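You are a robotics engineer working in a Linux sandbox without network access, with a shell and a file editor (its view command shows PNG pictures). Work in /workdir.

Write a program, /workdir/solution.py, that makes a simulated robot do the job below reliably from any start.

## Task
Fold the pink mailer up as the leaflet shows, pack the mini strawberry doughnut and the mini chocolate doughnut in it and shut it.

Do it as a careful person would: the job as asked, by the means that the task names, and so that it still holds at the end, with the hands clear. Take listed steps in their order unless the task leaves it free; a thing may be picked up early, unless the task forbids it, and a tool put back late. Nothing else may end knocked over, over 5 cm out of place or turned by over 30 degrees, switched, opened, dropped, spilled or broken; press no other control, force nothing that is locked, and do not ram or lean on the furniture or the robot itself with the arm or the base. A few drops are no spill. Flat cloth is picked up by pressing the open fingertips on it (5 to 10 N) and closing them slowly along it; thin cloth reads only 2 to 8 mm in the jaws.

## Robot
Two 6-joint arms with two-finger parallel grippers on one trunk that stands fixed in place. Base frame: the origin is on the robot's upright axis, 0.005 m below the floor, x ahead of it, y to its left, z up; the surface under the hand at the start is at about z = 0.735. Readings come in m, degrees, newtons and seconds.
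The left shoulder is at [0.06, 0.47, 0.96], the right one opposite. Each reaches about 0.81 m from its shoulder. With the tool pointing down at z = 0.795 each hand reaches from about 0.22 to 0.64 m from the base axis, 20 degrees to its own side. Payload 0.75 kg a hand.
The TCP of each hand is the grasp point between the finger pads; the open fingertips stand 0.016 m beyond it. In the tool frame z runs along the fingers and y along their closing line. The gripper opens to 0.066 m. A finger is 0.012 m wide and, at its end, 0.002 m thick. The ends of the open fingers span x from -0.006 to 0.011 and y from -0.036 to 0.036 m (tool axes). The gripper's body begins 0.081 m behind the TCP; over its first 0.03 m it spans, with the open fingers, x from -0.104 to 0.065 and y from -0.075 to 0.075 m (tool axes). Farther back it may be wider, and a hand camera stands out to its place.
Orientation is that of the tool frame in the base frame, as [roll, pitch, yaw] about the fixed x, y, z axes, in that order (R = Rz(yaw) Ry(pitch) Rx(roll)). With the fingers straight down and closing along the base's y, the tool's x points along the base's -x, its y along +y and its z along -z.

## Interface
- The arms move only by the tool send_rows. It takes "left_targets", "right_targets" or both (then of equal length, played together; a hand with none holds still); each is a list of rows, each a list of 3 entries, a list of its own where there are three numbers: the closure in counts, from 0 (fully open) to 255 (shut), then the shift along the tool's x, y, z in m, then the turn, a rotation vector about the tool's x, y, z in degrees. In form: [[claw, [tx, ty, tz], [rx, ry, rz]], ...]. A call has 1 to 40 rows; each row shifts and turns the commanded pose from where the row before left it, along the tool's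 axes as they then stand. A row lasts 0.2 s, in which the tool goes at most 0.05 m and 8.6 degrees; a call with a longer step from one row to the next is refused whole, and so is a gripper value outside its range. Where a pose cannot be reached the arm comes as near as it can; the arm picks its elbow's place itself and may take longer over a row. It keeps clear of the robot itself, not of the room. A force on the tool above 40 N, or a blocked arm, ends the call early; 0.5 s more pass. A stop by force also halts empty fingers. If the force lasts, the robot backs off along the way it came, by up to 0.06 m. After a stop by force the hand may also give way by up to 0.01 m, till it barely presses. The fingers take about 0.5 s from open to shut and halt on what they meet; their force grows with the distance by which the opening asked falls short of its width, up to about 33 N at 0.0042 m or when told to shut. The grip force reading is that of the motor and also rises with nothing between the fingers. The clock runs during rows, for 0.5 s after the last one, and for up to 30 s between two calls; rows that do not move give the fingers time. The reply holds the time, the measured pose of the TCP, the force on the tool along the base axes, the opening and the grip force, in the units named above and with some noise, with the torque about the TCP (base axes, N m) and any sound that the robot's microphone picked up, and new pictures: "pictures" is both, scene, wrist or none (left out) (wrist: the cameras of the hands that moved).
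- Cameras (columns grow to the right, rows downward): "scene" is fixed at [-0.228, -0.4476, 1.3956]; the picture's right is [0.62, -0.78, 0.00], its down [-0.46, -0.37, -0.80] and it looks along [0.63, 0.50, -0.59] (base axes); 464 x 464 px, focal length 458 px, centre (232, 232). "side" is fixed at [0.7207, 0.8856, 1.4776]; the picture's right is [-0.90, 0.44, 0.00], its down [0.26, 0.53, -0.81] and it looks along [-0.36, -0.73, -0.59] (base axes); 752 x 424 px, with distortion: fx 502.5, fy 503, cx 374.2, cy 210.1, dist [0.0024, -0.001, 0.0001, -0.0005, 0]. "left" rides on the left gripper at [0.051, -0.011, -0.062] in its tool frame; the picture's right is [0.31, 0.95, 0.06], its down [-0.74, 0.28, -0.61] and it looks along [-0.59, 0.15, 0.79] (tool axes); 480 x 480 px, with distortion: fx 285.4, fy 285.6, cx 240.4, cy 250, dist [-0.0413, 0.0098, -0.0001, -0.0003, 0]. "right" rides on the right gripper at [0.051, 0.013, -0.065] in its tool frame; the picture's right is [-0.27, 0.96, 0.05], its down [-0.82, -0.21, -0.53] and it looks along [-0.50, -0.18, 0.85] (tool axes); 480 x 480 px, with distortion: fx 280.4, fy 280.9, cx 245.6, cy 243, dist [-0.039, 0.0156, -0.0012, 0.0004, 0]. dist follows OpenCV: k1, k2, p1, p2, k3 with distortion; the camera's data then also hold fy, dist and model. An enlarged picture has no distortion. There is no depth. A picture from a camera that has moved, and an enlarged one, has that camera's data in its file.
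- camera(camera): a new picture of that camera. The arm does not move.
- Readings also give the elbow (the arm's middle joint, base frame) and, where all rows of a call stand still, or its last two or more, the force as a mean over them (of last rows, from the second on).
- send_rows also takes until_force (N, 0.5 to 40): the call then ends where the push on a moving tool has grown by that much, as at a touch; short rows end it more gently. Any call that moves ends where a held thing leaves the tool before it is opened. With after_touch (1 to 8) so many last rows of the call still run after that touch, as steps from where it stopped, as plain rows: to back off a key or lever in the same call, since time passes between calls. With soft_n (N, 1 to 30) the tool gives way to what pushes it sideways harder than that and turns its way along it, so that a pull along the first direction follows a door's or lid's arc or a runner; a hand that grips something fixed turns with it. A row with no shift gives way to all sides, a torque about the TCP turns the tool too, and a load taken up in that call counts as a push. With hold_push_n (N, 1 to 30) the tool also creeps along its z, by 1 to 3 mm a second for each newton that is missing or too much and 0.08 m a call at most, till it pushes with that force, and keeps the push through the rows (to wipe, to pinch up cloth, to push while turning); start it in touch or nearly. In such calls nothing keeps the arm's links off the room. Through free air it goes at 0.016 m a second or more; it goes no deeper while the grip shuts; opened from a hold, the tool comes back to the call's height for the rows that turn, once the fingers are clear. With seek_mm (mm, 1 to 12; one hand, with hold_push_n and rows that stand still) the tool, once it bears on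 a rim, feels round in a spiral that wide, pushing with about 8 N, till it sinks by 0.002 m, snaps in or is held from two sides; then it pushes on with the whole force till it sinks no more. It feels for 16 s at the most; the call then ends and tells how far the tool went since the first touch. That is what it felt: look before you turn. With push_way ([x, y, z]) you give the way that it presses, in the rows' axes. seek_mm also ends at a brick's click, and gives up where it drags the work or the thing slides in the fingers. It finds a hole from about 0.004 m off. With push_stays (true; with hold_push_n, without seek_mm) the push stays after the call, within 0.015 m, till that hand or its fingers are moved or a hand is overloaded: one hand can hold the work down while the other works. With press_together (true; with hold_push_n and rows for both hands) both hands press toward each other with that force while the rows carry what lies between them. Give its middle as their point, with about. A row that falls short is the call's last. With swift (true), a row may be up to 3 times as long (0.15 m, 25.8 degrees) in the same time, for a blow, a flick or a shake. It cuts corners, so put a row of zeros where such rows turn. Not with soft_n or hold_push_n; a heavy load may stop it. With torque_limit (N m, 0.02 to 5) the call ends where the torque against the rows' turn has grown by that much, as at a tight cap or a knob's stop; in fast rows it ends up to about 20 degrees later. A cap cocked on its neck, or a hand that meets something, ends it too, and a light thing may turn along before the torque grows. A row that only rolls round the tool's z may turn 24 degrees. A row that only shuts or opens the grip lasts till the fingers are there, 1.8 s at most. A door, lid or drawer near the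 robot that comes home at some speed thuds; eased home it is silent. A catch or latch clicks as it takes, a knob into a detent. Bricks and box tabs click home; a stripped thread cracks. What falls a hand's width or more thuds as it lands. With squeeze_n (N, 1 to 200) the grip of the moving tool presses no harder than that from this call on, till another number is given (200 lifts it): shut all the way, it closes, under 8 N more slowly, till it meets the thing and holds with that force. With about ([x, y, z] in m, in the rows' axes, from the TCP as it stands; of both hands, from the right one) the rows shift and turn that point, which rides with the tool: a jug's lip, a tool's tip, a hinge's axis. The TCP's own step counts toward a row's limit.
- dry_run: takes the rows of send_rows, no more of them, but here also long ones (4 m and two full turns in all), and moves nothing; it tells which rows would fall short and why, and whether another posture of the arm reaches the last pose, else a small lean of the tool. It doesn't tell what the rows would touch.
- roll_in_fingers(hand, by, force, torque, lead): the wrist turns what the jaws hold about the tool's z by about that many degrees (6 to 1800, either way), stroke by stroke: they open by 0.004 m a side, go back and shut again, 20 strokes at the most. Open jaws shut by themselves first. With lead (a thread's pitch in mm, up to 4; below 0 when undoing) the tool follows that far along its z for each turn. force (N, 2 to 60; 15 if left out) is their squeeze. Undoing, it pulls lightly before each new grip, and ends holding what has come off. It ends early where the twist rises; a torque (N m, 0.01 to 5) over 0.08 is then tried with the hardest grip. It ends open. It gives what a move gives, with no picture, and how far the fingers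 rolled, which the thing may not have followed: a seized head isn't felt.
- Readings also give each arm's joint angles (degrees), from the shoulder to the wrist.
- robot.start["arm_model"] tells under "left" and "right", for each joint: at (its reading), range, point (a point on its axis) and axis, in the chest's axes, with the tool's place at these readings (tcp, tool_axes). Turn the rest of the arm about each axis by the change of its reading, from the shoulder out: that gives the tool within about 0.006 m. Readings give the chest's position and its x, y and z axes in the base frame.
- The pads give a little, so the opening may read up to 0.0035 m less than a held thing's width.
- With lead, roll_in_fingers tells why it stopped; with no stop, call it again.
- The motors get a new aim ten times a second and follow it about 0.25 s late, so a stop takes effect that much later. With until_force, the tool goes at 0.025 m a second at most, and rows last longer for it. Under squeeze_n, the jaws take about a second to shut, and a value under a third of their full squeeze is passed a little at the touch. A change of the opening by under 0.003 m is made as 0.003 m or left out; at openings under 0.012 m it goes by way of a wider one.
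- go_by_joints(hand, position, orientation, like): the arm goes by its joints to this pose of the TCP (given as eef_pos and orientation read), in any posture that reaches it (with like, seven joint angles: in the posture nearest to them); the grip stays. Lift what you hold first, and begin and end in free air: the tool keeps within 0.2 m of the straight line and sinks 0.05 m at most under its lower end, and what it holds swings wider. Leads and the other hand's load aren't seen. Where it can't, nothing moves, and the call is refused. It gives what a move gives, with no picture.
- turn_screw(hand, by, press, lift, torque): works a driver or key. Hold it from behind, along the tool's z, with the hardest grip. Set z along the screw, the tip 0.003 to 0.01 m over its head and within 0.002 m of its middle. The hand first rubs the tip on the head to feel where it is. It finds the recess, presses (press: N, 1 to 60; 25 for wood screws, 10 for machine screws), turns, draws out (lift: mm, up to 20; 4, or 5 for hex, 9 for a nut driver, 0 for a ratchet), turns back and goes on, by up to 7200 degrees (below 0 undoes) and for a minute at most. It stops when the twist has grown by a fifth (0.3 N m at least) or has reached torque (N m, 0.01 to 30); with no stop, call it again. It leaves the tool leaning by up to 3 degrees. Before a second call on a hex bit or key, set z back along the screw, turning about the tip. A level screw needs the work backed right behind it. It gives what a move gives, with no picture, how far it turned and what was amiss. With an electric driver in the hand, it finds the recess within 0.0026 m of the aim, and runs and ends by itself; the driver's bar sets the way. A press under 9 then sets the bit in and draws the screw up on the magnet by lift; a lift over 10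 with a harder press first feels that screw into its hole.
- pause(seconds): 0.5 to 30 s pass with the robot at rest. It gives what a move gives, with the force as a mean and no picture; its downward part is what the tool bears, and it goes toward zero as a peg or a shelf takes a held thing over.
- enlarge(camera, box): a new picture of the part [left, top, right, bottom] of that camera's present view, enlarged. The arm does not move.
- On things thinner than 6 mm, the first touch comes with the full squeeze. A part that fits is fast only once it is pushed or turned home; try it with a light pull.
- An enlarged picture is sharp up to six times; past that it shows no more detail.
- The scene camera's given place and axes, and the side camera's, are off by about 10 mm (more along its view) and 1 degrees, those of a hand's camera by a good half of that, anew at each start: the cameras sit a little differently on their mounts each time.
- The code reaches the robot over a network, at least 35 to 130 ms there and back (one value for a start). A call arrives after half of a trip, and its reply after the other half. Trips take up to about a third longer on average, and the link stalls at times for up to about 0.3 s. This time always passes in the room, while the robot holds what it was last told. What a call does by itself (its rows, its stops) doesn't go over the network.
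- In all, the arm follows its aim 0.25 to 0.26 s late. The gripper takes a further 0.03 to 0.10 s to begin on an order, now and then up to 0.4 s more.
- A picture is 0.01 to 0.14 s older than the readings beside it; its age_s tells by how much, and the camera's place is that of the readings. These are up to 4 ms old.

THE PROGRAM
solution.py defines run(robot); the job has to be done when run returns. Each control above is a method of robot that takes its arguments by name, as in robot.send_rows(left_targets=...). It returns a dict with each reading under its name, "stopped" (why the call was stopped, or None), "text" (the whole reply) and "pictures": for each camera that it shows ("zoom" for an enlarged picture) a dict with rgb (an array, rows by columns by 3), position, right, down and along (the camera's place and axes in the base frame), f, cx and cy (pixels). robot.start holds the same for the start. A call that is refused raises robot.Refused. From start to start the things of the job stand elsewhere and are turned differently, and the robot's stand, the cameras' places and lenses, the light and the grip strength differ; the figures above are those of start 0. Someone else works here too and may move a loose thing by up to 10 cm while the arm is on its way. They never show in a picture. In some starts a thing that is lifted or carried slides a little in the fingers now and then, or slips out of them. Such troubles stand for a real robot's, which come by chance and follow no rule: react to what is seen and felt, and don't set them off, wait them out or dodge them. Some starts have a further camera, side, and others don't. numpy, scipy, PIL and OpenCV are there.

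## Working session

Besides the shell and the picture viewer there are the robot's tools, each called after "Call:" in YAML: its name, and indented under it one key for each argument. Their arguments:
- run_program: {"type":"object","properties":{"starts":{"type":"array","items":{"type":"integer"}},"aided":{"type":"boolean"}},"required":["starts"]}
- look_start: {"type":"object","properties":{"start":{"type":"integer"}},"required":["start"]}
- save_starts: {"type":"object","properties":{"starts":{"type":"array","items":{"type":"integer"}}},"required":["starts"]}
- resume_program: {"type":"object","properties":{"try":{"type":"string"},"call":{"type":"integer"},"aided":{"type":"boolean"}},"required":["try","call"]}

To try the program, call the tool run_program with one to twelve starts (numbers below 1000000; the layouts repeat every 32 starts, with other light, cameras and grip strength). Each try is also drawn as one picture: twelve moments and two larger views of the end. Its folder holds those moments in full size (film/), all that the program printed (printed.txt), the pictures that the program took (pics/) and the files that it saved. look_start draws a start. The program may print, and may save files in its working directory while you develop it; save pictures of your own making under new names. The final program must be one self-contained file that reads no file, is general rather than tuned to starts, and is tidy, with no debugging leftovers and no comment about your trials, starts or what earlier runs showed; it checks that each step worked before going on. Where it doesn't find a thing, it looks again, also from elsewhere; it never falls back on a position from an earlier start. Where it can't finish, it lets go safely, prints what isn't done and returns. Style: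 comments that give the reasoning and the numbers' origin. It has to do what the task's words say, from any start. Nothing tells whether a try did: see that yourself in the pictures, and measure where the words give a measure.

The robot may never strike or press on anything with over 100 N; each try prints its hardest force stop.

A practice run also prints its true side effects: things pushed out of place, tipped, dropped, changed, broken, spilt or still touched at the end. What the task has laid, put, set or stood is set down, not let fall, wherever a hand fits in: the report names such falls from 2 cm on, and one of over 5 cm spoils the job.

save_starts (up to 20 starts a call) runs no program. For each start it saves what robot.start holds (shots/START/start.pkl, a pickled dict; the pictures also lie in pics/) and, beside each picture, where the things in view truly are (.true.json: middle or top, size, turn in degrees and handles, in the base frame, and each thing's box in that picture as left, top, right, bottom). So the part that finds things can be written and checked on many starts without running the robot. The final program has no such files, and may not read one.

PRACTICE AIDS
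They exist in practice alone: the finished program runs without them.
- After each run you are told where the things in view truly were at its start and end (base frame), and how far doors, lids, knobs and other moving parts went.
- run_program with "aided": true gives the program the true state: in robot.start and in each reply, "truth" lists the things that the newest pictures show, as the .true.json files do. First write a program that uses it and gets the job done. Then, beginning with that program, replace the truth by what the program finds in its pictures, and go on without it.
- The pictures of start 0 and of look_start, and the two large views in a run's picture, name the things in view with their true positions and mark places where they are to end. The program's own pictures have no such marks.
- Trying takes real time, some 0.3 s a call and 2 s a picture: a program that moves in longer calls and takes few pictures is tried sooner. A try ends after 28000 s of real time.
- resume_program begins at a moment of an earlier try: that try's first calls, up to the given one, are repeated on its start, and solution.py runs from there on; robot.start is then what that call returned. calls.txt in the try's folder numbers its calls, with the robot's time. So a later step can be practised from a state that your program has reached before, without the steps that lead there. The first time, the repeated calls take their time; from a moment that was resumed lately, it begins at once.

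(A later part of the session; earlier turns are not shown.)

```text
truly, at the start (base frame, m): pink mailer middle [0.341, 0.099, 0.736], turned -77.0 degrees; mini strawberry doughnut middle [0.43, -0.265, 0.749], turned 111.0 degrees; pink mailer inside top [0.345, 0.099, 0.737], turned -77.0 degrees; mini chocolate doughnut middle [0.509, 0.283, 0.749], turned 120.0 degrees; pink mailer left back ear middle [0.395, 0.225, 0.736], turned to 0.0 degrees (shut 90.0, open 0.0); pink mailer left outer wall middle [0.311, 0.224, 0.736], turned to -0.0 degrees (shut 90.0, open 0.0); pink mailer left wall top middle [0.302, 0.262, 0.736], turned to -0.0 degrees (shut 90.0, open 0.0); pink mailer left lid wing middle [0.475, 0.241, 0.736], turned to 0.0 degrees (shut 90.0, open 0.0); pink mailer left inner wall middle [0.294, 0.299, 0.736], turned to -0.0 degrees (shut 90.0, open 0.0); pink mailer back wall middle [0.422, 0.118, 0.736], turned to -0.0 degrees (shut 90.0, open 0.0); pink mailer lid middle [0.501, 0.137, 0.736], turned to -0.0 degrees (shut 90.0, open 0.0); pink mailer left front ear middle [0.236, 0.187, 0.736], turned to -0.0 degrees (shut 90.0, open 0.0); pink mailer right inner wall middle [0.389, -0.102, 0.736], turned to -0.0 degrees (shut 90.0, open 0.0); pink mailer right wall top middle [0.38, -0.065, 0.736], turned to -0.0 degrees (shut 90.0, open 0.0); pink mailer front wall middle [0.261, 0.079, 0.736], turned to -0.0 degrees (shut 90.0, open 0.0); pink mailer right outer wall middle [0.371, -0.027, 0.736], turned to -0.0 degrees (shut 90.0, open 0.0)
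truly, at the end (base frame, m): pink mailer middle [0.373, 0.043, 0.736], turned -87.0 degrees; mini strawberry doughnut middle [0.376, 0.005, 0.752], turned -179.0 degrees; mini chocolate doughnut middle [0.377, 0.085, 0.752], turned 4.0 degrees; pink mailer left wall top middle [0.368, 0.133, 0.806], turned to 94.8 degrees (shut 90.0, open 0.0); pink mailer right wall top middle [0.378, -0.047, 0.806], turned to 94.7 degrees (shut 90.0, open 0.0); pink mailer left outer wall middle [0.367, 0.136, 0.771], turned to 89.6 degrees (shut 90.0, open 0.0); pink mailer left lid wing middle [0.371, 0.12, 0.779], turned to 101.1 degrees (shut 90.0, open 0.0); pink mailer right outer wall middle [0.378, -0.051, 0.771], turned to 89.6 degrees (shut 90.0, open 0.0); pink mailer left inner wall middle [0.368, 0.129, 0.772], turned to 84.6 degrees (shut 90.0, open 0.0); pink mailer right lid wing middle [0.38, -0.035, 0.779], turned to 98.9 degrees (shut 90.0, open 0.0); pink mailer right front ear middle [0.35, -0.049, 0.77], turned to 89.4 degrees (shut 90.0, open 0.0); pink mailer left front ear middle [0.341, 0.131, 0.77], turned to 89.4 degrees (shut 90.0, open 0.0); pink mailer left back ear middle [0.394, 0.134, 0.769], turned to 89.4 degrees (shut 90.0, open 0.0); pink mailer right inner wall middle [0.377, -0.044, 0.772], turned to 84.7 degrees (shut 90.0, open 0.0); pink mailer right back ear middle [0.403, -0.046, 0.769], turned to 89.4 degrees (shut 90.0, open 0.0); pink mailer lid middle [0.373, 0.043, 0.805], turned to 91.5 degrees (shut 90.0, open 0.0)
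truly, parts that move: pink mailer left back ear turns from 90 (shut) to 0 (open) degrees: 0 at the start, -2.8 to 153.9 on the way, 89.4 at the end; pink mailer left outer wall turns from 90 (shut) to 0 (open) degrees: -0 at the start, -0 to 90.5 on the way, 89.6 at the end; pink mailer left wall top turns from 90 (shut) to 0 (open) degrees: -0 at the start, -0 to 99.4 on the way, 94.8 at the end; pink mailer left lid wing turns from 90 (shut) to 0 (open) degrees: 0 at the start, -2.9 to 172 on the way, 101.1 at the end; pink mailer left inner wall turns from 90 (shut) to 0 (open) degrees: -0 at the start, -0 to 99.9 on the way, 84.6 at the end; pink mailer back wall turns from 90 (shut) to 0 (open) degrees: -0 at the start, -0 to 136.6 on the way, 91.1 at the end; pink mailer lid turns from 90 (shut) to 0 (open) degrees: -0 at the start, -3.6 to 91.5 on the way, 91.5 at the end; pink mailer left front ear turns from 90 (shut) to 0 (open) degrees: -0 at the start, -1 to 162.9 on the way, 89.4 at the end

start 243: the program ran to its end; ended at 1363 s after 635 calls; force stops 0; side effects: none; picture: runs/079_start243/film.png
truly, at the start (base frame, m): pink mailer middle [0.285, 0.027, 0.734], turned -84.0 degrees; mini strawberry doughnut middle [0.436, -0.265, 0.747], turned -51.0 degrees; pink mailer inside top [0.289, 0.027, 0.736], turned -84.0 degrees; mini chocolate doughnut middle [0.507, 0.232, 0.747], turned 139.0 degrees; pink mailer right wall top middle [0.304, -0.14, 0.734], turned to -0.0 degrees (shut 90.0, open 0.0); pink mailer right inner wall middle [0.308, -0.178, 0.734], turned to -0.0 degrees (shut 90.0, open 0.0); pink mailer right outer wall middle [0.299, -0.101, 0.734], turned to -0.0 degrees (shut 90.0, open 0.0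); pink mailer right back ear middle [0.378, -0.074, 0.734], turned to 0.0 degrees (shut 90.0, open 0.0); pink mailer left back ear middle [0.353, 0.146, 0.734], turned to 0.0 degrees (shut 90.0, open 0.0); pink mailer right front ear middle [0.216, -0.092, 0.734], turned to -0.0 degrees (shut 90.0, open 0.0); pink mailer left outer wall middle [0.27, 0.155, 0.734], turned to -0.0 degrees (shut 90.0, open 0.0); pink mailer left wall top middle [0.266, 0.194, 0.734], turned to -0.0 degrees (shut 90.0, open 0.0); pink mailer right lid wing middle [0.459, -0.062, 0.734], turned to 0.0 degrees (shut 90.0, open 0.0); pink mailer left inner wall middle [0.262, 0.231, 0.734], turned to -0.0 degrees (shut 90.0, open 0.0); pink mailer left lid wing middle [0.435, 0.152, 0.734], turned to 0.0 degrees (shut 90.0, open 0.0); pink mailer back wall middle [0.367, 0.036, 0.734], turned to -0.0 degrees (shut 90.0, open 0.0)
truly, at the end (base frame, m): pink mailer middle [0.354, 0.015, 0.734], turned -89.0 degrees; mini strawberry doughnut middle [0.352, -0.024, 0.75], turned -92.0 degrees; pink mailer inside top [0.358, 0.015, 0.736], turned -89.0 degrees; mini chocolate doughnut middle [0.349, 0.051, 0.75], turned -175.0 degrees; pink mailer left wall top middle [0.353, 0.105, 0.805], turned to 94.0 degrees (shut 90.0, open 0.0); pink mailer right wall top middle [0.356, -0.075, 0.805], turned to 94.7 degrees (shut 90.0, open 0.0); pink mailer left outer wall middle [0.353, 0.108, 0.77], turned to 89.6 degrees (shut 90.0, open 0.0); pink mailer left lid wing middle [0.356, 0.092, 0.778], turned to 101.1 degrees (shut 90.0, open 0.0); pink mailer right outer wall middle [0.356, -0.079, 0.77], turned to 89.6 degrees (shut 90.0, open 0.0); pink mailer left inner wall middle [0.353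, 0.101, 0.77], turned to 85.4 degrees (shut 90.0, open 0.0); pink mailer left front ear middle [0.326, 0.105, 0.768], turned to 89.4 degrees (shut 90.0, open 0.0); pink mailer right lid wing middle [0.358, -0.062, 0.778], turned to 101.0 degrees (shut 90.0, open 0.0); pink mailer left back ear middle [0.379, 0.105, 0.768], turned to 89.4 degrees (shut 90.0, open 0.0); pink mailer right front ear middle [0.329, -0.076, 0.768], turned to 89.4 degrees (shut 90.0, open 0.0); pink mailer right inner wall middle [0.356, -0.072, 0.77], turned to 84.7 degrees (shut 90.0, open 0.0); pink mailer right back ear middle [0.382, -0.075, 0.768], turned to 89.4 degrees (shut 90.0, open 0.0)
truly, parts that move: pink mailer right wall top turns from 90 (shut) to 0 (open) degrees: -0 at the start, -0.1 to 99.7 on the way, 94.7 at the end; pink mailer right inner wall turns from 90 (shut) to 0 (open) degrees: -0 at the start, -0 to 110.1 on the way, 84.7 at the end; pink mailer right outer wall turns from 90 (shut) to 0 (open) degrees: -0 at the start, -0 to 90.5 on the way, 89.6 at the end; pink mailer right back ear turns from 90 (shut) to 0 (open) degrees: 0 at the start, -3.9 to 152.9 on the way, 89.4 at the end; pink mailer left back ear turns from 90 (shut) to 0 (open) degrees: 0 at the start, -3.2 to 152.9 on the way, 89.4 at the end; pink mailer right front ear turns from 90 (shut) to 0 (open) degrees: -0 at the start, -0.2 to 157.1 on the way, 89.4 at the end; pink mailer left outer wall turns from 90 (shut) to 0 (open) degrees: -0 at the start, -0 to 90.8 on the way, 89.6 at the end; pink mailer left wall top turns from 90 (shut) to 0 (open) degrees: -0 at the start, -0.1 to 99.2 on the way, 94 at the end

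start 244: the program ran to its end; ended at 1346 s after 628 calls; force stops 0; side effects: none; picture: runs/079_start244/film.png
truly, at the start (base frame, m): pink mailer middle [0.226, -0.075, 0.73], turned -112.0 degrees; mini strawberry doughnut middle [0.394, 0.144, 0.743], turned -109.0 degrees; pink mailer inside top [0.229, -0.077, 0.731], turned -112.0 degrees; mini chocolate doughnut middle [0.276, -0.421, 0.743], turned -39.0 degrees; pink mailer left back ear middle [0.343, -0.004, 0.73], turned to 0.0 degrees (shut 90.0, open 0.0); pink mailer left lid wing middle [0.418, -0.038, 0.73], turned to 0.0 degrees (shut 90.0, open 0.0); pink mailer left outer wall middle [0.275, 0.044, 0.73], turned to -0.0 degrees (shut 90.0, open 0.0); pink mailer left wall top middle [0.29, 0.08, 0.73], turned to -0.0 degrees (shut 90.0, open 0.0); pink mailer left inner wall middle [0.304, 0.115, 0.73], turned to -0.0 degrees (shut 90.0, open 0.0); pink mailer back wall middle [0.303, -0.107, 0.73], turned to -0.0 degrees (shut 90.0, open 0.0); pink mailer lid middle [0.378, -0.138, 0.73], turned to -0.0 degrees (shut 90.0, open 0.0); pink mailer left front ear middle [0.193, 0.058, 0.73], turned to -0.0 degrees (shut 90.0, open 0.0); pink mailer tuck flap middle [0.45, -0.168, 0.73], turned to -0.0 degrees (shut 90.0, open 0.0); pink mailer front wall middle [0.149, -0.044, 0.73], turned to -0.0 degrees (shut 90.0, open 0.0); leaflet middle [0.612, -0.295, 0.861], turned -120.0 degrees; pink mailer right back ear middle [0.259, -0.209, 0.73], turned to 0.0 degrees (shut 90.0, open 0.0)
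truly, at the end (base frame, m): pink mailer middle [0.361, 0.013, 0.73], turned -90.0 degrees; mini strawberry doughnut middle [0.36, 0.049, 0.746], turned -90.0 degrees; pink mailer inside top [0.365, 0.013, 0.731], turned -90.0 degrees; mini chocolate doughnut middle [0.362, -0.026, 0.746], turned 90.0 degrees; pink mailer right wall top middle [0.361, -0.077, 0.801], turned to 94.8 degrees (shut 90.0, open 0.0); pink mailer left wall top middle [0.362, 0.103, 0.801], turned to 94.1 degrees (shut 90.0, open 0.0); pink mailer right outer wall middle [0.361, -0.081, 0.766], turned to 89.6 degrees (shut 90.0, open 0.0); pink mailer right lid wing middle [0.363, -0.064, 0.773], turned to 101.3 degrees (shut 90.0, open 0.0); pink mailer right inner wall middle [0.361, -0.073, 0.766], turned to 84.6 degrees (shut 90.0, open 0.0); pink mailer right front ear middle [0.333, -0.077, 0.764], turned to 89.4 degrees (shut 90.0, open 0.0); pink mailer left outer wall middle [0.362, 0.106, 0.766], turned to 89.6 degrees (shut 90.0, open 0.0); pink mailer right back ear middle [0.387, -0.077, 0.763], turned to 89.4 degrees (shut 90.0, open 0.0); pink mailer left lid wing middle [0.364, 0.09, 0.773], turned to 101.0 degrees (shut 90.0, open 0.0); pink mailer left inner wall middle [0.362, 0.099, 0.766], turned to 85.3 degrees (shut 90.0, open 0.0); pink mailer left front ear middle [0.334, 0.103, 0.764], turned to 89.4 degrees (shut 90.0, open 0.0); pink mailer left back ear middle [0.388, 0.103, 0.763], turned to 89.4 degrees (shut 90.0, open 0.0)
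truly, parts that move: pink mailer left back ear turns from 90 (shut) to 0 (open) degrees: 0 at the start, -2.4 to 154.5 on the way, 89.4 at the end; pink mailer left lid wing turns from 90 (shut) to 0 (open) degrees: 0 at the start, -15 to 172 on the way, 101 at the end; pink mailer left outer wall turns from 90 (shut) to 0 (open) degrees: -0 at the start, -0 to 90.5 on the way, 89.6 at the end; pink mailer left wall top turns from 90 (shut) to 0 (open) degrees: -0 at the start, -0 to 99.2 on the way, 94.1 at the end; pink mailer left inner wall turns from 90 (shut) to 0 (open) degrees: -0 at the start, -0 to 100.8 on the way, 85.3 at the end; pink mailer back wall turns from 90 (shut) to 0 (open) degrees: -0 at the start, -0 to 136.5 on the way, 91.1 at the end; pink mailer lid turns from 90 (shut) to 0 (open) degrees: -0 at the start, -4.1 to 91.5 on the way, 91.5 at the end; pink mailer left front ear turns from 90 (shut) to 0 (open) degrees: -0 at the start, -1.8 to 162.2 on the way, 89.4 at the end

start 245: the program ran to its end; ended at 1389 s after 652 calls; force stops 0; side effects: none; picture: runs/079_start245/film.png
truly, at the start (base frame, m): pink mailer middle [0.25, 0.077, 0.737], turned -91.0 degrees; mini strawberry doughnut middle [0.424, -0.146, 0.75], turned 105.0 degrees; pink mailer inside top [0.254, 0.077, 0.738], turned -91.0 degrees; mini chocolate doughnut middle [0.378, 0.255, 0.75], turned 15.0 degrees; pink mailer right back ear middle [0.329, -0.036, 0.737], turned to 0.0 degrees (shut 90.0, open 0.0); pink mailer right lid wing middle [0.411, -0.034, 0.737], turned to 0.0 degrees (shut 90.0, open 0.0); pink mailer left lid wing middle [0.415, 0.182, 0.737], turned to 0.0 degrees (shut 90.0, open 0.0); pink mailer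 left back ear middle [0.333, 0.186, 0.737], turned to 0.0 degrees (shut 90.0, open 0.0); pink mailer right outer wall middle [0.247, -0.052, 0.737], turned to -0.0 degrees (shut 90.0, open 0.0); pink mailer left inner wall middle [0.253, 0.282, 0.737], turned to -0.0 degrees (shut 90.0, open 0.0); pink mailer right wall top middle [0.247, -0.091, 0.737], turned to -0.0 degrees (shut 90.0, open 0.0); pink mailer left wall top middle [0.253, 0.244, 0.737], turned to -0.0 degrees (shut 90.0, open 0.0); pink mailer right inner wall middle [0.246, -0.129, 0.737], turned to -0.0 degrees (shut 90.0, open 0.0); pink mailer back wall middle [0.333, 0.075, 0.737], turned to -0.0 degrees (shut 90.0, open 0.0); pink mailer lid middle [0.414, 0.074, 0.737], turned to -0.0 degrees (shut 90.0, open 0.0); pink mailer left outer wall middle [0.252, 0.206, 0.737], turned to -0.0 degrees (shut 90.0, open 0.0)
truly, at the end (base frame, m): pink mailer middle [0.363, 0.043, 0.737], turned -88.0 degrees; mini strawberry doughnut middle [0.363, 0.006, 0.753], turned 89.0 degrees; pink mailer inside top [0.367, 0.043, 0.739], turned -88.0 degrees; mini chocolate doughnut middle [0.363, 0.085, 0.753], turned 2.0 degrees; pink mailer right wall top middle [0.366, -0.047, 0.808], turned to 94.6 degrees (shut 90.0, open 0.0); pink mailer left wall top middle [0.36, 0.133, 0.808], turned to 94.8 degrees (shut 90.0, open 0.0); pink mailer right outer wall middle [0.366, -0.051, 0.773], turned to 89.6 degrees (shut 90.0, open 0.0); pink mailer left outer wall middle [0.36, 0.136, 0.773], turned to 89.6 degrees (shut 90.0, open 0.0); pink mailer right lid wing middle [0.368, -0.034, 0.781], turned to 101.2 degrees (shut 90.0, open 0.0); pink mailer right front ear middle [0.339, -0.048, 0.771], turned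 to 89.6 degrees (shut 90.0, open 0.0); pink mailer left lid wing middle [0.363, 0.12, 0.781], turned to 101.2 degrees (shut 90.0, open 0.0); pink mailer right inner wall middle [0.366, -0.043, 0.773], turned to 84.8 degrees (shut 90.0, open 0.0); pink mailer left inner wall middle [0.36, 0.129, 0.773], turned to 84.6 degrees (shut 90.0, open 0.0); pink mailer left back ear middle [0.386, 0.134, 0.771], turned to 89.4 degrees (shut 90.0, open 0.0); pink mailer right back ear middle [0.392, -0.046, 0.771], turned to 89.4 degrees (shut 90.0, open 0.0); pink mailer lid middle [0.363, 0.043, 0.806], turned to 91.5 degrees (shut 90.0, open 0.0)
truly, parts that move: pink mailer right back ear turns from 90 (shut) to 0 (open) degrees: 0 at the start, -5.2 to 156.4 on the way, 89.4 at the end; pink mailer right lid wing turns from 90 (shut) to 0 (open) degrees: 0 at the start, -17.6 to 172 on the way, 101.2 at the end; pink mailer left lid wing turns from 90 (shut) to 0 (open) degrees: 0 at the start, 0 to 172 on the way, 101.2 at the end; pink mailer left back ear turns from 90 (shut) to 0 (open) degrees: 0 at the start, -4 to 154 on the way, 89.4 at the end; pink mailer right outer wall turns from 90 (shut) to 0 (open) degrees: -0 at the start, -0 to 90.4 on the way, 89.6 at the end; pink mailer left inner wall turns from 90 (shut) to 0 (open) degrees: -0 at the start, -0 to 99.9 on the way, 84.6 at the end; pink mailer right wall top turns from 90 (shut) to 0 (open) degrees: -0 at the start, -0 to 99.7 on the way, 94.6 at the end; pink mailer left wall top turns from 90 (shut) to 0 (open) degrees: -0 at the start, -0 to 98.9 on the way, 94.8 at the end

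start 250: the program ran to its end; ended at 891 s after 472 calls; force stops 0; side effects: none; picture: runs/079_start250/film.png
truly, at the start (base frame, m): pink mailer middle [0.337, 0.201, 0.738], turned -95.0 degrees; mini strawberry doughnut middle [0.464, 0.394, 0.751], turned -157.0 degrees; pink mailer inside top [0.341, 0.201, 0.74], turned -95.0 degrees; mini chocolate doughnut middle [0.488, -0.086, 0.751], turned -34.0 degrees; pink mailer left wall top middle [0.351, 0.368, 0.738], turned to -0.0 degrees (shut 90.0, open 0.0); pink mailer left inner wall middle [0.354, 0.406, 0.738], turned to -0.0 degrees (shut 90.0, open 0.0); pink mailer left outer wall middle [0.348, 0.33, 0.738], turned to -0.0 degrees (shut 90.0, open 0.0); pink mailer left back ear middle [0.427, 0.305, 0.738], turned to 0.0 degrees (shut 90.0, open 0.0); pink mailer left lid wing middle [0.509, 0.295, 0.738], turned to 0.0 degrees (shut 90.0, open 0.0); pink mailer left front ear middle [0.265, 0.318, 0.738], turned to -0.0 degrees (shut 90.0, open 0.0); pink mailer back wall middle [0.42, 0.194, 0.738], turned to -0.0 degrees (shut 90.0, open 0.0); pink mailer lid middle [0.501, 0.188, 0.738], turned to -0.0 degrees (shut 90.0, open 0.0); pink mailer right inner wall middle [0.321, -0.004, 0.738], turned to -0.0 degrees (shut 90.0, open 0.0); pink mailer front wall middle [0.255, 0.208, 0.738], turned to -0.0 degrees (shut 90.0, open 0.0); pink mailer right wall top middle [0.324, 0.034, 0.738], turned to -0.0 degrees (shut 90.0, open 0.0); pink mailer right outer wall middle [0.327, 0.072, 0.738], turned to -0.0 degrees (shut 90.0, open 0.0)
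truly, at the end (base frame, m): pink mailer middle [0.356, 0.029, 0.738], turned -90.0 degrees; mini strawberry doughnut middle [0.464, 0.394, 0.751], turned -157.0 degrees; pink mailer inside top [0.36, 0.029, 0.74], turned -90.0 degrees; mini chocolate doughnut middle [0.521, -0.152, 0.751], turned -34.0 degrees; pink mailer right lid wing middle [0.445, -0.079, 0.846], turned to 0.0 degrees (shut 90.0, open 0.0); pink mailer left lid wing middle [0.444, 0.137, 0.846], turned to 0.7 degrees (shut 90.0, open 0.0); pink mailer left front ear middle [0.298, 0.139, 0.77], turned to 9.8 degrees (shut 90.0, open 0.0); pink mailer left inner wall middle [0.356, 0.235, 0.74], turned to -0.0 degrees (shut 90.0, open 0.0); pink mailer right front ear middle [0.295, -0.082, 0.769], turned to -0.9 degrees (shut 90.0, open 0.0); pink mailer right inner wall middle [0.357, -0.177, 0.738], turned to -0.0 degrees (shut 90.0, open 0.0); pink mailer left back ear middle [0.413, 0.14, 0.771], turned to 8.3 degrees (shut 90.0, open 0.0); pink mailer right back ear middle [0.416, -0.082, 0.77], turned to -1.3 degrees (shut 90.0, open 0.0); pink mailer left wall top middle [0.356, 0.197, 0.739], turned to 1.2 degrees (shut 90.0, open 0.0); pink mailer right wall top middle [0.356, -0.139, 0.738], turned to -0.0 degrees (shut 90.0, open 0.0); pink mailer tuck flap middle [0.473, 0.029, 0.92], turned to 0.0 degrees (shut 90.0, open 0.0); pink mailer right outer wall middle [0.356, -0.1, 0.738], turned to 0.0 degrees (shut 90.0, open 0.0)
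truly, parts that move: pink mailer left wall top turns from 90 (shut) to 0 (open) degrees: -0 at the start, -0 to 1.2 on the way, 1.2 at the end; pink mailer left inner wall turns from 90 (shut) to 0 (open) degrees: -0 at the start, -0.1 to 0.1 on the way, -0 at the end; pink mailer left outer wall turns from 90 (shut) to 0 (open) degrees: -0 at the start, -0 to 0.6 on the way, 0.4 at the end; pink mailer left back ear turns from 90 (shut) to 0 (open) degrees: 0 at the start, -2.3 to 62 on the way, 8.3 at the end; pink mailer left lid wing turns from 90 (shut) to 0 (open) degrees: 0 at the start, 0 to 0.7 on the way, 0.7 at the end; pink mailer left front ear turns from 90 (shut) to 0 (open) degrees: -0 at the start, -0.1 to 57.6 on the way, 9.8 at the end; pink mailer back wall turns from 90 (shut) to 0 (open) degrees: -0 at the start, -0 to 136.2 on the way, 69.2 at the end; pink mailer lid turns from 90 (shut) to 0 (open) degrees: -0 at the start, -0.9 to -0 on the way, -0.1 at the end
Trying again: the mailer is not seen as it should be
Trying again: the mailer is not seen as it should be
Trying again: the grip on the front wall missed
Trying again: the grip on the front wall missed
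Trying again: the grip on the front wall missed
Stopped: it is not so that the crease ('back ear', 1) is folded. Not done: folding the ears, rolling the side walls, squaring the box, packing the doughnuts, folding flap and wings, shutting the lid.

start 253: the program ran to its end; ended at 1732 s after 823 calls; force stops 0; side effects: none; picture: runs/079_start253/film.png
truly, at the start (base frame, m): pink mailer middle [0.302, -0.149, 0.736], turned -95.0 degrees; mini strawberry doughnut middle [0.516, -0.455, 0.749], turned 20.0 degrees; pink mailer inside top [0.306, -0.149, 0.738], turned -95.0 degrees; mini chocolate doughnut middle [0.602, 0.063, 0.749], turned -88.0 degrees; pink mailer right inner wall middle [0.286, -0.354, 0.736], turned to -0.0 degrees (shut 90.0, open 0.0); pink mailer right wall top middle [0.289, -0.316, 0.736], turned to -0.0 degrees (shut 90.0, open 0.0); pink mailer right back ear middle [0.375, -0.266, 0.736], turned to 0.0 degrees (shut 90.0, open 0.0); pink mailer right lid wing middle [0.456, -0.269, 0.736], turned to 0.0 degrees (shut 90.0, open 0.0); pink mailer right outer wall middle [0.292, -0.278, 0.736], turned to -0.0 degrees (shut 90.0, open 0.0); pink mailer right front ear middle [0.212, -0.253, 0.736], turned to -0.0 degrees (shut 90.0, open 0.0); pink mailer lid middle [0.466, -0.162, 0.736], turned to -0.0 degrees (shut 90.0, open 0.0); pink mailer back wall middle [0.385, -0.156, 0.736], turned to -0.0 degrees (shut 90.0, open 0.0); pink mailer tuck flap middle [0.544, -0.168, 0.736], turned to -0.0 degrees (shut 90.0, open 0.0); hopper lid middle [0.349, -0.758, 0.752], turned -135.0 degrees
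truly, at the end (base frame, m): pink mailer middle [0.359, -0.03, 0.736], turned -88.0 degrees; mini strawberry doughnut middle [0.36, -0.071, 0.752], turned -1.0 degrees; pink mailer inside top [0.363, -0.03, 0.738], turned -88.0 degrees; mini chocolate doughnut middle [0.358, 0.011, 0.752], turned -177.0 degrees; pink mailer left wall top middle [0.356, 0.06, 0.807], turned to 94.8 degrees (shut 90.0, open 0.0); pink mailer right wall top middle [0.362, -0.12, 0.807], turned to 94.7 degrees (shut 90.0, open 0.0); pink mailer left outer wall middle [0.356, 0.064, 0.772], turned to 89.6 degrees (shut 90.0, open 0.0); pink mailer left lid wing middle [0.359, 0.047, 0.78], turned to 101.1 degrees (shut 90.0, open 0.0); pink mailer left inner wall middle [0.356, 0.057, 0.772], turned to 84.6 degrees (shut 90.0, open 0.0); pink mailer right outer wall middle [0.362, -0.123, 0.772], turned to 89.6 degrees (shut 90.0, open 0.0); pink mailer left front ear middle [0.329, 0.059, 0.77], turned to 89.4 degrees (shut 90.0, open 0.0); pink mailer left back ear middle [0.382, 0.061, 0.77], turned to 89.4 degrees (shut 90.0, open 0.0); pink mailer right lid wing middle [0.364, -0.107, 0.78], turned to 100.5 degrees (shut 90.0, open 0.0); pink mailer right front ear middle [0.335, -0.121, 0.77], turned to 89.4 degrees (shut 90.0, open 0.0); pink mailer right inner wall middle [0.362, -0.116, 0.772], turned to 84.7 degrees (shut 90.0, open 0.0); pink mailer right back ear middle [0.388, -0.119, 0.77], turned to 89.4 degrees (shut 90.0, open 0.0)
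truly, parts that move: pink mailer right inner wall turns from 90 (shut) to 0 (open) degrees: -0 at the start, -0 to 101 on the way, 84.7 at the end; pink mailer right wall top turns from 90 (shut) to 0 (open) degrees: -0 at the start, -0.1 to 99.7 on the way, 94.7 at the end; pink mailer right back ear turns from 90 (shut) to 0 (open) degrees: 0 at the start, -3.1 to 151.9 on the way, 89.4 at the end; pink mailer right lid wing turns from 90 (shut) to 0 (open) degrees: 0 at the start, -13.9 to 171 on the way, 100.5 at the end; pink mailer right outer wall turns from 90 (shut) to 0 (open) degrees: -0 at the start, -0 to 90.4 on the way, 89.6 at the end; pink mailer right front ear turns from 90 (shut) to 0 (open) degrees: -0 at the start, -0.3 to 159 on the way, 89.4 at the end; pink mailer lid turns from 90 (shut) to 0 (open) degrees: -0 at the start, -3.1 to 91.5 on the way, 91.5 at the end; pink mailer back wall turns from 90 (shut) to 0 (open) degrees: -0 at the start, -0 to 136.4 on the way, 91.1 at the end
Trying again: a doughnut has been moved

start 255: the program ran to its end; ended at 1415 s after 675 calls; force stops 0; side effects: none; picture: runs/079_start255/film.png
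truly, at the start (base frame, m): pink mailer middle [0.281, -0.032, 0.734], turned -69.0 degrees; mini strawberry doughnut middle [0.371, -0.299, 0.747], turned 44.0 degrees; pink mailer inside top [0.285, -0.031, 0.736], turned -69.0 degrees; mini chocolate doughnut middle [0.443, 0.271, 0.747], turned 162.0 degrees; pink mailer left lid wing middle [0.395, 0.126, 0.734], turned to 0.0 degrees (shut 90.0, open 0.0); pink mailer left back ear middle [0.318, 0.1, 0.734], turned to 0.0 degrees (shut 90.0, open 0.0); pink mailer lid middle [0.435, 0.026, 0.734], turned to -0.0 degrees (shut 90.0, open 0.0); pink mailer tuck flap middle [0.507, 0.054, 0.734], turned to -0.0 degrees (shut 90.0, open 0.0); pink mailer back wall middle [0.359, -0.003, 0.734], turned to -0.0 degrees (shut 90.0, open 0.0); pink mailer left outer wall middle [0.235, 0.088, 0.734], turned to -0.0 degrees (shut 90.0, open 0.0); pink mailer left wall top middle [0.221, 0.124, 0.734], turned to -0.0 degrees (shut 90.0, open 0.0); pink mailer left inner wall middle [0.208, 0.16, 0.734], turned to -0.0 degrees (shut 90.0, open 0.0); pink mailer right outer wall middle [0.327, -0.153, 0.734], turned to -0.0 degrees (shut 90.0, open 0.0); pink mailer right wall top middle [0.341, -0.189, 0.734], turned to -0.0 degrees (shut 90.0, open 0.0); pink mailer right back ear middle [0.397, -0.107, 0.734], turned to 0.0 degrees (shut 90.0, open 0.0); pink mailer right front ear middle [0.244, -0.165, 0.734], turned to -0.0 degrees (shut 90.0, open 0.0)
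truly, at the end (base frame, m): pink mailer middle [0.357, 0.018, 0.734], turned -88.0 degrees; mini strawberry doughnut middle [0.356, -0.019, 0.75], turned -2.0 degrees; pink mailer inside top [0.361, 0.018, 0.736], turned -88.0 degrees; mini chocolate doughnut middle [0.358, 0.057, 0.75], turned -179.0 degrees; pink mailer right wall top middle [0.36, -0.073, 0.805], turned to 94.7 degrees (shut 90.0, open 0.0); pink mailer left wall top middle [0.355, 0.108, 0.805], turned to 94.8 degrees (shut 90.0, open 0.0); pink mailer right outer wall middle [0.36, -0.076, 0.77], turned to 89.6 degrees (shut 90.0, open 0.0); pink mailer right lid wing middle [0.362, -0.059, 0.778], turned to 101.2 degrees (shut 90.0, open 0.0); pink mailer left outer wall middle [0.355, 0.111, 0.77], turned to 89.6 degrees (shut 90.0, open 0.0); pink mailer right front ear middle [0.333, -0.073, 0.769], turned to 89.4 degrees (shut 90.0, open 0.0); pink mailer right inner wall middle [0.36, -0.069, 0.77], turned to 84.7 degrees (shut 90.0, open 0.0); pink mailer left lid wing middle [0.358, 0.095, 0.778], turned to 100.0 degrees (shut 90.0, open 0.0); pink mailer left inner wall middle [0.355, 0.104, 0.77], turned to 84.6 degrees (shut 90.0, open 0.0); pink mailer right back ear middle [0.386, -0.072, 0.768], turned to 89.4 degrees (shut 90.0, open 0.0); pink mailer left front ear middle [0.328, 0.107, 0.769], turned to 89.4 degrees (shut 90.0, open 0.0); pink mailer left back ear middle [0.381, 0.108, 0.768], turned to 89.4 degrees (shut 90.0, open 0.0)
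truly, parts that move: pink mailer left lid wing turns from 90 (shut) to 0 (open) degrees: 0 at the start, -2.2 to 170.3 on the way, 100 at the end; pink mailer left back ear turns from 90 (shut) to 0 (open) degrees: 0 at the start, -2.6 to 154.1 on the way, 89.4 at the end; pink mailer lid turns from 90 (shut) to 0 (open) degrees: -0 at the start, -2.7 to 91.5 on the way, 91.5 at the end; pink mailer tuck flap turns from 90 (shut) to 0 (open) degrees: -0 at the start, -0 to 125.1 on the way, 88.1 at the end; pink mailer back wall turns from 90 (shut) to 0 (open) degrees: -0 at the start, -0 to 136.5 on the way, 91.1 at the end; pink mailer left outer wall turns from 90 (shut) to 0 (open) degrees: -0 at the start, -0 to 90.5 on the way, 89.6 at the end; pink mailer left wall top turns from 90 (shut) to 0 (open) degrees: -0 at the start, -0.1 to 99.4 on the way, 94.8 at the end; pink mailer left inner wall turns from 90 (shut) to 0 (open) degrees: -0 at the start, -0 to 100.6 on the way, 84.6 at the end
```

```bash
cd /workdir; ls runs/079_start250 runs/079_start250/pics | head -150 | tr '\n' ' '; echo; grep -n camera runs/079_start250/calls.txt | tail -60 | cut -c1-80 | tr '\n' ';'; cat dev/hooks.py | head -80; cat dev/rp.py
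```

```text
runs/079_start250: calls.txt film film.png pics printed.txt solution.py  runs/079_start250/pics: 000_left.json 000_left.png 000_right.json 000_right.png 000_scene.json 000_scene.png 000_side.json 000_side.png 003_right.json 003_right.png 007_left.json 007_left.png 010_right.json 010_right.png 014_left.json 014_left.png 017_right.json 017_right.png 021_left.json 021_left.png 024_right.json 024_right.png 028_left.json 028_left.png 032_left.json 032_left.png 035_left.json 035_left.png 039_left.json 039_left.png 042_left.json 042_left.png 046_left.json 046_left.png 050_left.json 050_left.png 053_left.json 053_left.png 057_left.json 057_left.png 064_left.json 064_left.png 068_left.json 068_left.png 078_right.json 078_right.png 082_right.json 082_right.png 086_right.json 086_right.png 092_right.json 092_right.png 096_right.json 096_right.png 105_right.json 105_right.png 108_right.json 108_right.png 114_left.json 114_left.png 118_left.json 118_left.png 121_left.json 121_left.png 122_right.json 122_right.png 126_right.json 126_right.png 129_right.json 129_right.png 133_right.json 133_right.png 148_right.json 148_right.png 151_right.json 151_right.png 155_left.json 155_left.png 156_right.json 156_right.png 181_left.json 181_left.png 182_right.json 182_right.png 186_right.json 186_right.png 189_left.json 189_left.png 192_right.json 192_right.png 195_left.json 195_left.png 199_right.json 199_right.png 202_left.json 202_left.png 205_right.json 205_right.png 208_left.json 208_left.png 212_left.json 212_left.png 215_left.json 215_left.png 218_left.json 218_left.png 221_left.json 221_left.png 224_left.json 224_left.png 228_left.json 228_left.png 231_left.json 231_left.png 234_left.json 234_left.png 237_left.json 237_left.png 243_left.json 243_left.png 246_left.json 246_left.png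 254_right.json 254_right.png 257_right.json 257_right.png 260_right.json 260_right.png 263_right.json 263_right.png 267_right.json 267_right.png 270_right.json 270_right.png 273_right.json 273_right.png 276_right.json 276_right.png 279_right.json 279_right.png 285_right.json 
169:169 280.7 s camera;172:172 284.5 s camera;175:175 288.3 s camera;178:178 295.1 s camera;181:181 298.9 s camera;184:184 302.3 s camera;187:187 304.8 s camera;190:190 307.9 s camera;193:193 313.3 s camera;196:196 316.7 s camera;199:199 319.6 s camera;202:202 323.8 s camera;207:207 333.0 s camera;210:210 341.2 s camera;217:217 357.4 s camera;220:220 361.1 s camera;223:223 364.4 s camera;226:226 367.0 s camera;229:229 370.1 s camera;232:232 375.5 s camera;235:235 378.8 s camera;238:238 381.7 s camera;241:241 385.9 s camera;246:246 394.1 s camera;249:249 402.3 s camera;256:256 423.6 s camera;259:259 427.7 s camera;264:264 434.7 s camera;267:267 438.9 s camera;270:270 442.6 s camera;271:271 442.7 s camera;276:276 452.7 s camera;287:287 475.9 s camera;314:314 542.1 s camera;317:317 544.3 s camera;322:322 555.0 s camera;333:333 578.4 s camera;358:358 646.6 s camera;359:359 646.7 s camera;362:362 653.2 s camera;365:365 656.1 s camera;368:368 666.3 s camera;371:371 670.5 s camera;374:374 684.6 s camera;377:377 687.5 s camera;384:384 710.6 s camera;387:387 714.6 s camera;390:390 720.0 s camera;398:398 737.1 s camera;399:399 737.2 s camera;418:418 783.4 s camera;421:421 785.5 s camera;438:438 835.0 s camera;439:439 835.1 s camera;449:449 852.8 s camera;450:450 852.9 s camera;460:460 871.9 s camera;461:461 872.0 s camera;471:471 890.4 s camera;472:472 890.5 s camera;

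# ================= DEV HOOKS
import pickle, traceback, copy
np.set_printoptions(suppress=True,linewidth=200,precision=1,legacy='1.25')
TN={'front wall':'front','back wall':'back','lid':'lid','tuck flap':'flap'}
for _a,_s in(('left',1),('right',-1)):
    for _c,_d in(('front ear','front ear'),('back ear','back ear'),('outer wall','outer'),('wall top','top'),('inner wall','inner'),('lid wing','wing')): TN[_a+' '+_c]=(_d,_s)
def short(k): return k if isinstance(k,str) else 'LR'[k[1]<0]+{'front ear':'fe','back ear':'be','outer':'o','top':'t','inner':'i','wing':'w'}[k[0]]
_out=[]
def log(*a):
    if not _out: _out.append(open('log.txt','w'))
    print(*a,file=_out[0],flush=True)
def print(*a,**k):
    import builtins
    builtins.print(*a,**k) if k else log('PRINT',*a)
HBOX={'rail':((-27,23),(-75,75),(-127,-97)),'cam':((42,63),(-22,22),(-97,-77)),'brk':((-114,-62),(-25,25),(-160,-110)),'body':((-37,33),(-35,35),(-236,-127))}
def hand_cloud(w):
    P=[];N=[]
    for s in range(10,98,6):
        for a in(-1,0,1):
            for b in(-1,1):
                for t in(0,1): P.append((a*(5+.27*s),b*(w/2+t*min(2+.37*s,28)),-s)); N.append('fing%d'%s)
    for n,B in HBOX.items():
        g=np.stack(np.meshgrid(*[np.linspace(a,b,2+int(abs(b-a)/10)) for a,b in B]),-1).reshape(-1,3); P+=list(g); N+=[n]*len(g)
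    return np.array(P,float),np.array(N)
def card_dist(m,P):
    out={}
    for n,T in m.panel_poses().items():
        L=T.inverse()(P); O=np.array(PANELS[n].outline,float); A=O[None]; D=np.roll(O,-1,0)[None]-A; d=L[:,None,:2]-A
        t=np.clip((d*D).sum(2)/(D*D).sum(2),0,1); e=np.linalg.norm(d-t[...,None]*D,axis=2).min(1)
        with np.errstate(all='ignore'): ins=(((d[...,1]<0)!=(d[...,1]<D[...,1]))&(d[...,0]<D[...,0]*d[...,1]/D[...,1])).sum(1)%2==1
        out[n]=np.hypot(e*~ins,L[:,2]-1.35)
    return out
class Proxy:
    def __init__(s,robot,n=0): s.r=robot; s.n=n; s.start=robot.start; s.Refused=robot.Refused; s.T={}; s.fresh=set(); s.take(robot.start)
    def take(s,r):
        for t in r.get('truth') or []: s.T[t['name']]=t; s.fresh.add(t['name'])
    def __getattr__(s,k):
        f=getattr(s.r,k)
        def g(**kw):
            r=f(**kw); s.n+=1
            if k in('send_rows','go_by_joints'): s.fresh=set()
            if r.get('pictures'): s.take(r)
            ex=[l for l in r['text'].split('\n') if l and not l.startswith(('t:','left_','right_','chest','left joints','right joints','stops so far'))] if k=='send_rows' else []
            if ex: log('  >>#%d'%s.n,' / '.join(ex)[:200])
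            return r
        return g
def true_state(px,m):
    T=px.T; b=T['pink mailer']; A=[(0,0)];B=[b['centre'][:2]]
    for n,k in TN.items():
        t=T.get('pink mailer '+n)
        if t and 'pink mailer '+n in px.fresh: m.angles[k]=t['now']
    z=Mailer((0,0,0,0)); z.angles=m.angles; PP=z.panel_poses(); A=[];B=[]
    for n,k in TN.items():
        if 'pink mailer '+n in px.fresh and (isinstance(k,str) or k[0] in('outer','top','inner')): A.append(PP[k]((*PANELS[k].pivot,1.35))[:2]); B.append(T['pink mailer '+n]['pivot'][:2])
    if 'pink mailer' in px.fresh: A.append((0,0)); B.append(b['centre'][:2])
    A=np.array(A);B=np.array(B)*1e3; y0=b['yaw']+90
    x=least_squares(lambda x:np.r_[(A@turn(Z,x[2])[:2,:2].T+x[:2]-B).ravel(),(x[2]-y0)*('pink mailer' in px.fresh)],[*m.place[:2],y0]).x
    m.place[[0,1,3]]=x
def fmt(m,px=None,prev=None):
    return '(%.1f %.1f %.1f)'%tuple(m.place[[0,1,3]])+(' tilt%d'%px.T['pink mailer']['tilt'] if px and px.T['pink mailer']['tilt'] else '')+' '+' '.join('%s=%.0f'%(short(k),v) for k,v in m.angles.items() if abs(v-(prev[k] if prev else 0))>=1.5)
def cp(m): n=Mailer(m.place); n.angles=dict(m.angles); return n
def pack_view(v): return (v.arm.side,v.raw)
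class Dev:
    """mixin: logs truth beside vision, saves views"""
    RESCUE=False; QUIET=False
    def mock(s): return s.rig.robot.mock
    def aided(s): return not s.mock() and bool(s.rig.robot.T)
    def truth(s):
        px=s.rig.robot
        if not hasattr(s,'tm'): s.tm=Mailer(s.mailer.place); s.shown=dict.fromkeys(PANELS,0.); s.gauge=None
        for c in s.fixed:
            if sum('pink' in n for n in px.fresh)<17: px.camera(camera=c)
        if sum('pink' in n for n in px.fresh)>=3: true_state(px,s.tm)
        if s.gauge is None: s.gauge=(s.mailer.place.copy(),s.tm.place.copy())
        m=cp(s.tm); G=frame_at(s.gauge[0])*frame_at(s.gauge[1]).inverse(); m.place=vec(*G(m.place[:3]),m.place[3]+s.gauge[0][3]-s.gauge[1][3]); return m
    def note(s,tag,*hands,zoom=None):
        if s.mock(): return
        px=s.rig.robot; H=['e%s w%.1f'%((h.measured().p-h.pose().p).round(),h.width()) for h in hands]
exec(open('/workdir/dev/env.py').read())
# replays the see dumps of runs with the learning palette
def short(k): return k if isinstance(k,str) else 'LR'[k[1]<0]+{'front ear':'fe','back ear':'be','outer':'o','top':'t','inner':'i','wing':'w'}[k[0]]
ims=[]
for run in sys.argv[1:]:
    C={}; out=[]; old=[]; new=[]; worst=(9,None)
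    rec={int(l.split('#')[1].split()[0]):float(l.split()[1]) for l in open('/workdir/runs/%s/log.txt'%run) if l[0]!=' ' and '#' in l}
    for f in sorted(glob.glob('/workdir/runs/%s/see_*'%run)+glob.glob('/workdir/runs/%s/cal_*'%run),key=lambda f:f[-8:]):
        D=load(f); n=int(f[-8:-4])
        if '/cal_' in f:
            for k,a in D['arms'].items():
                learn_palette(D['result'],[v for v in D['views'] if v.arm is a and support(D['result'],[v])>.6]); C[k]=a.colour_counts
            continue
        for v in D['views']: v.arm.colour_counts=C[v.arm.side]; update_palette([v])
        m=D['prior']; per=2-len(D['at_work'])
        for k in range(per,len(D['views'])+1,per):
            if refit(m,D['views'][:k],D['unsure']): break
        r=D['result']; d=(m.place-r.place)[[0,1,3]]; da=['%s%+.0f'%(short(k),m.angles[k]-r.angles[k]) for k in PANELS if abs(m.angles[k]-r.angles[k])>3]
        old.append(rec[n]); new.append(refit.share)
        if rec[n]<worst[0]: worst=(rec[n],D['views'][0])
        if abs(d).max()>1.5 or da or min(rec[n],refit.share)<.7: out.append('#%d %.2f>%.2f %s %s'%(n,rec[n],refit.share,d.round(1) if abs(d).max()>1.5 else '',' '.join(da)))
    print(run,'mean %.3f>%.3f'%(np.mean(old),np.mean(new)),'; '.join(out),flush=True)
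    v=worst[1]; ims.append(np.dstack([(255*v.pink*v.open).astype('u1')]*3))
show(ims,3,360,out='/workdir/pics/rp_%s.png'%sys.argv[1])
```

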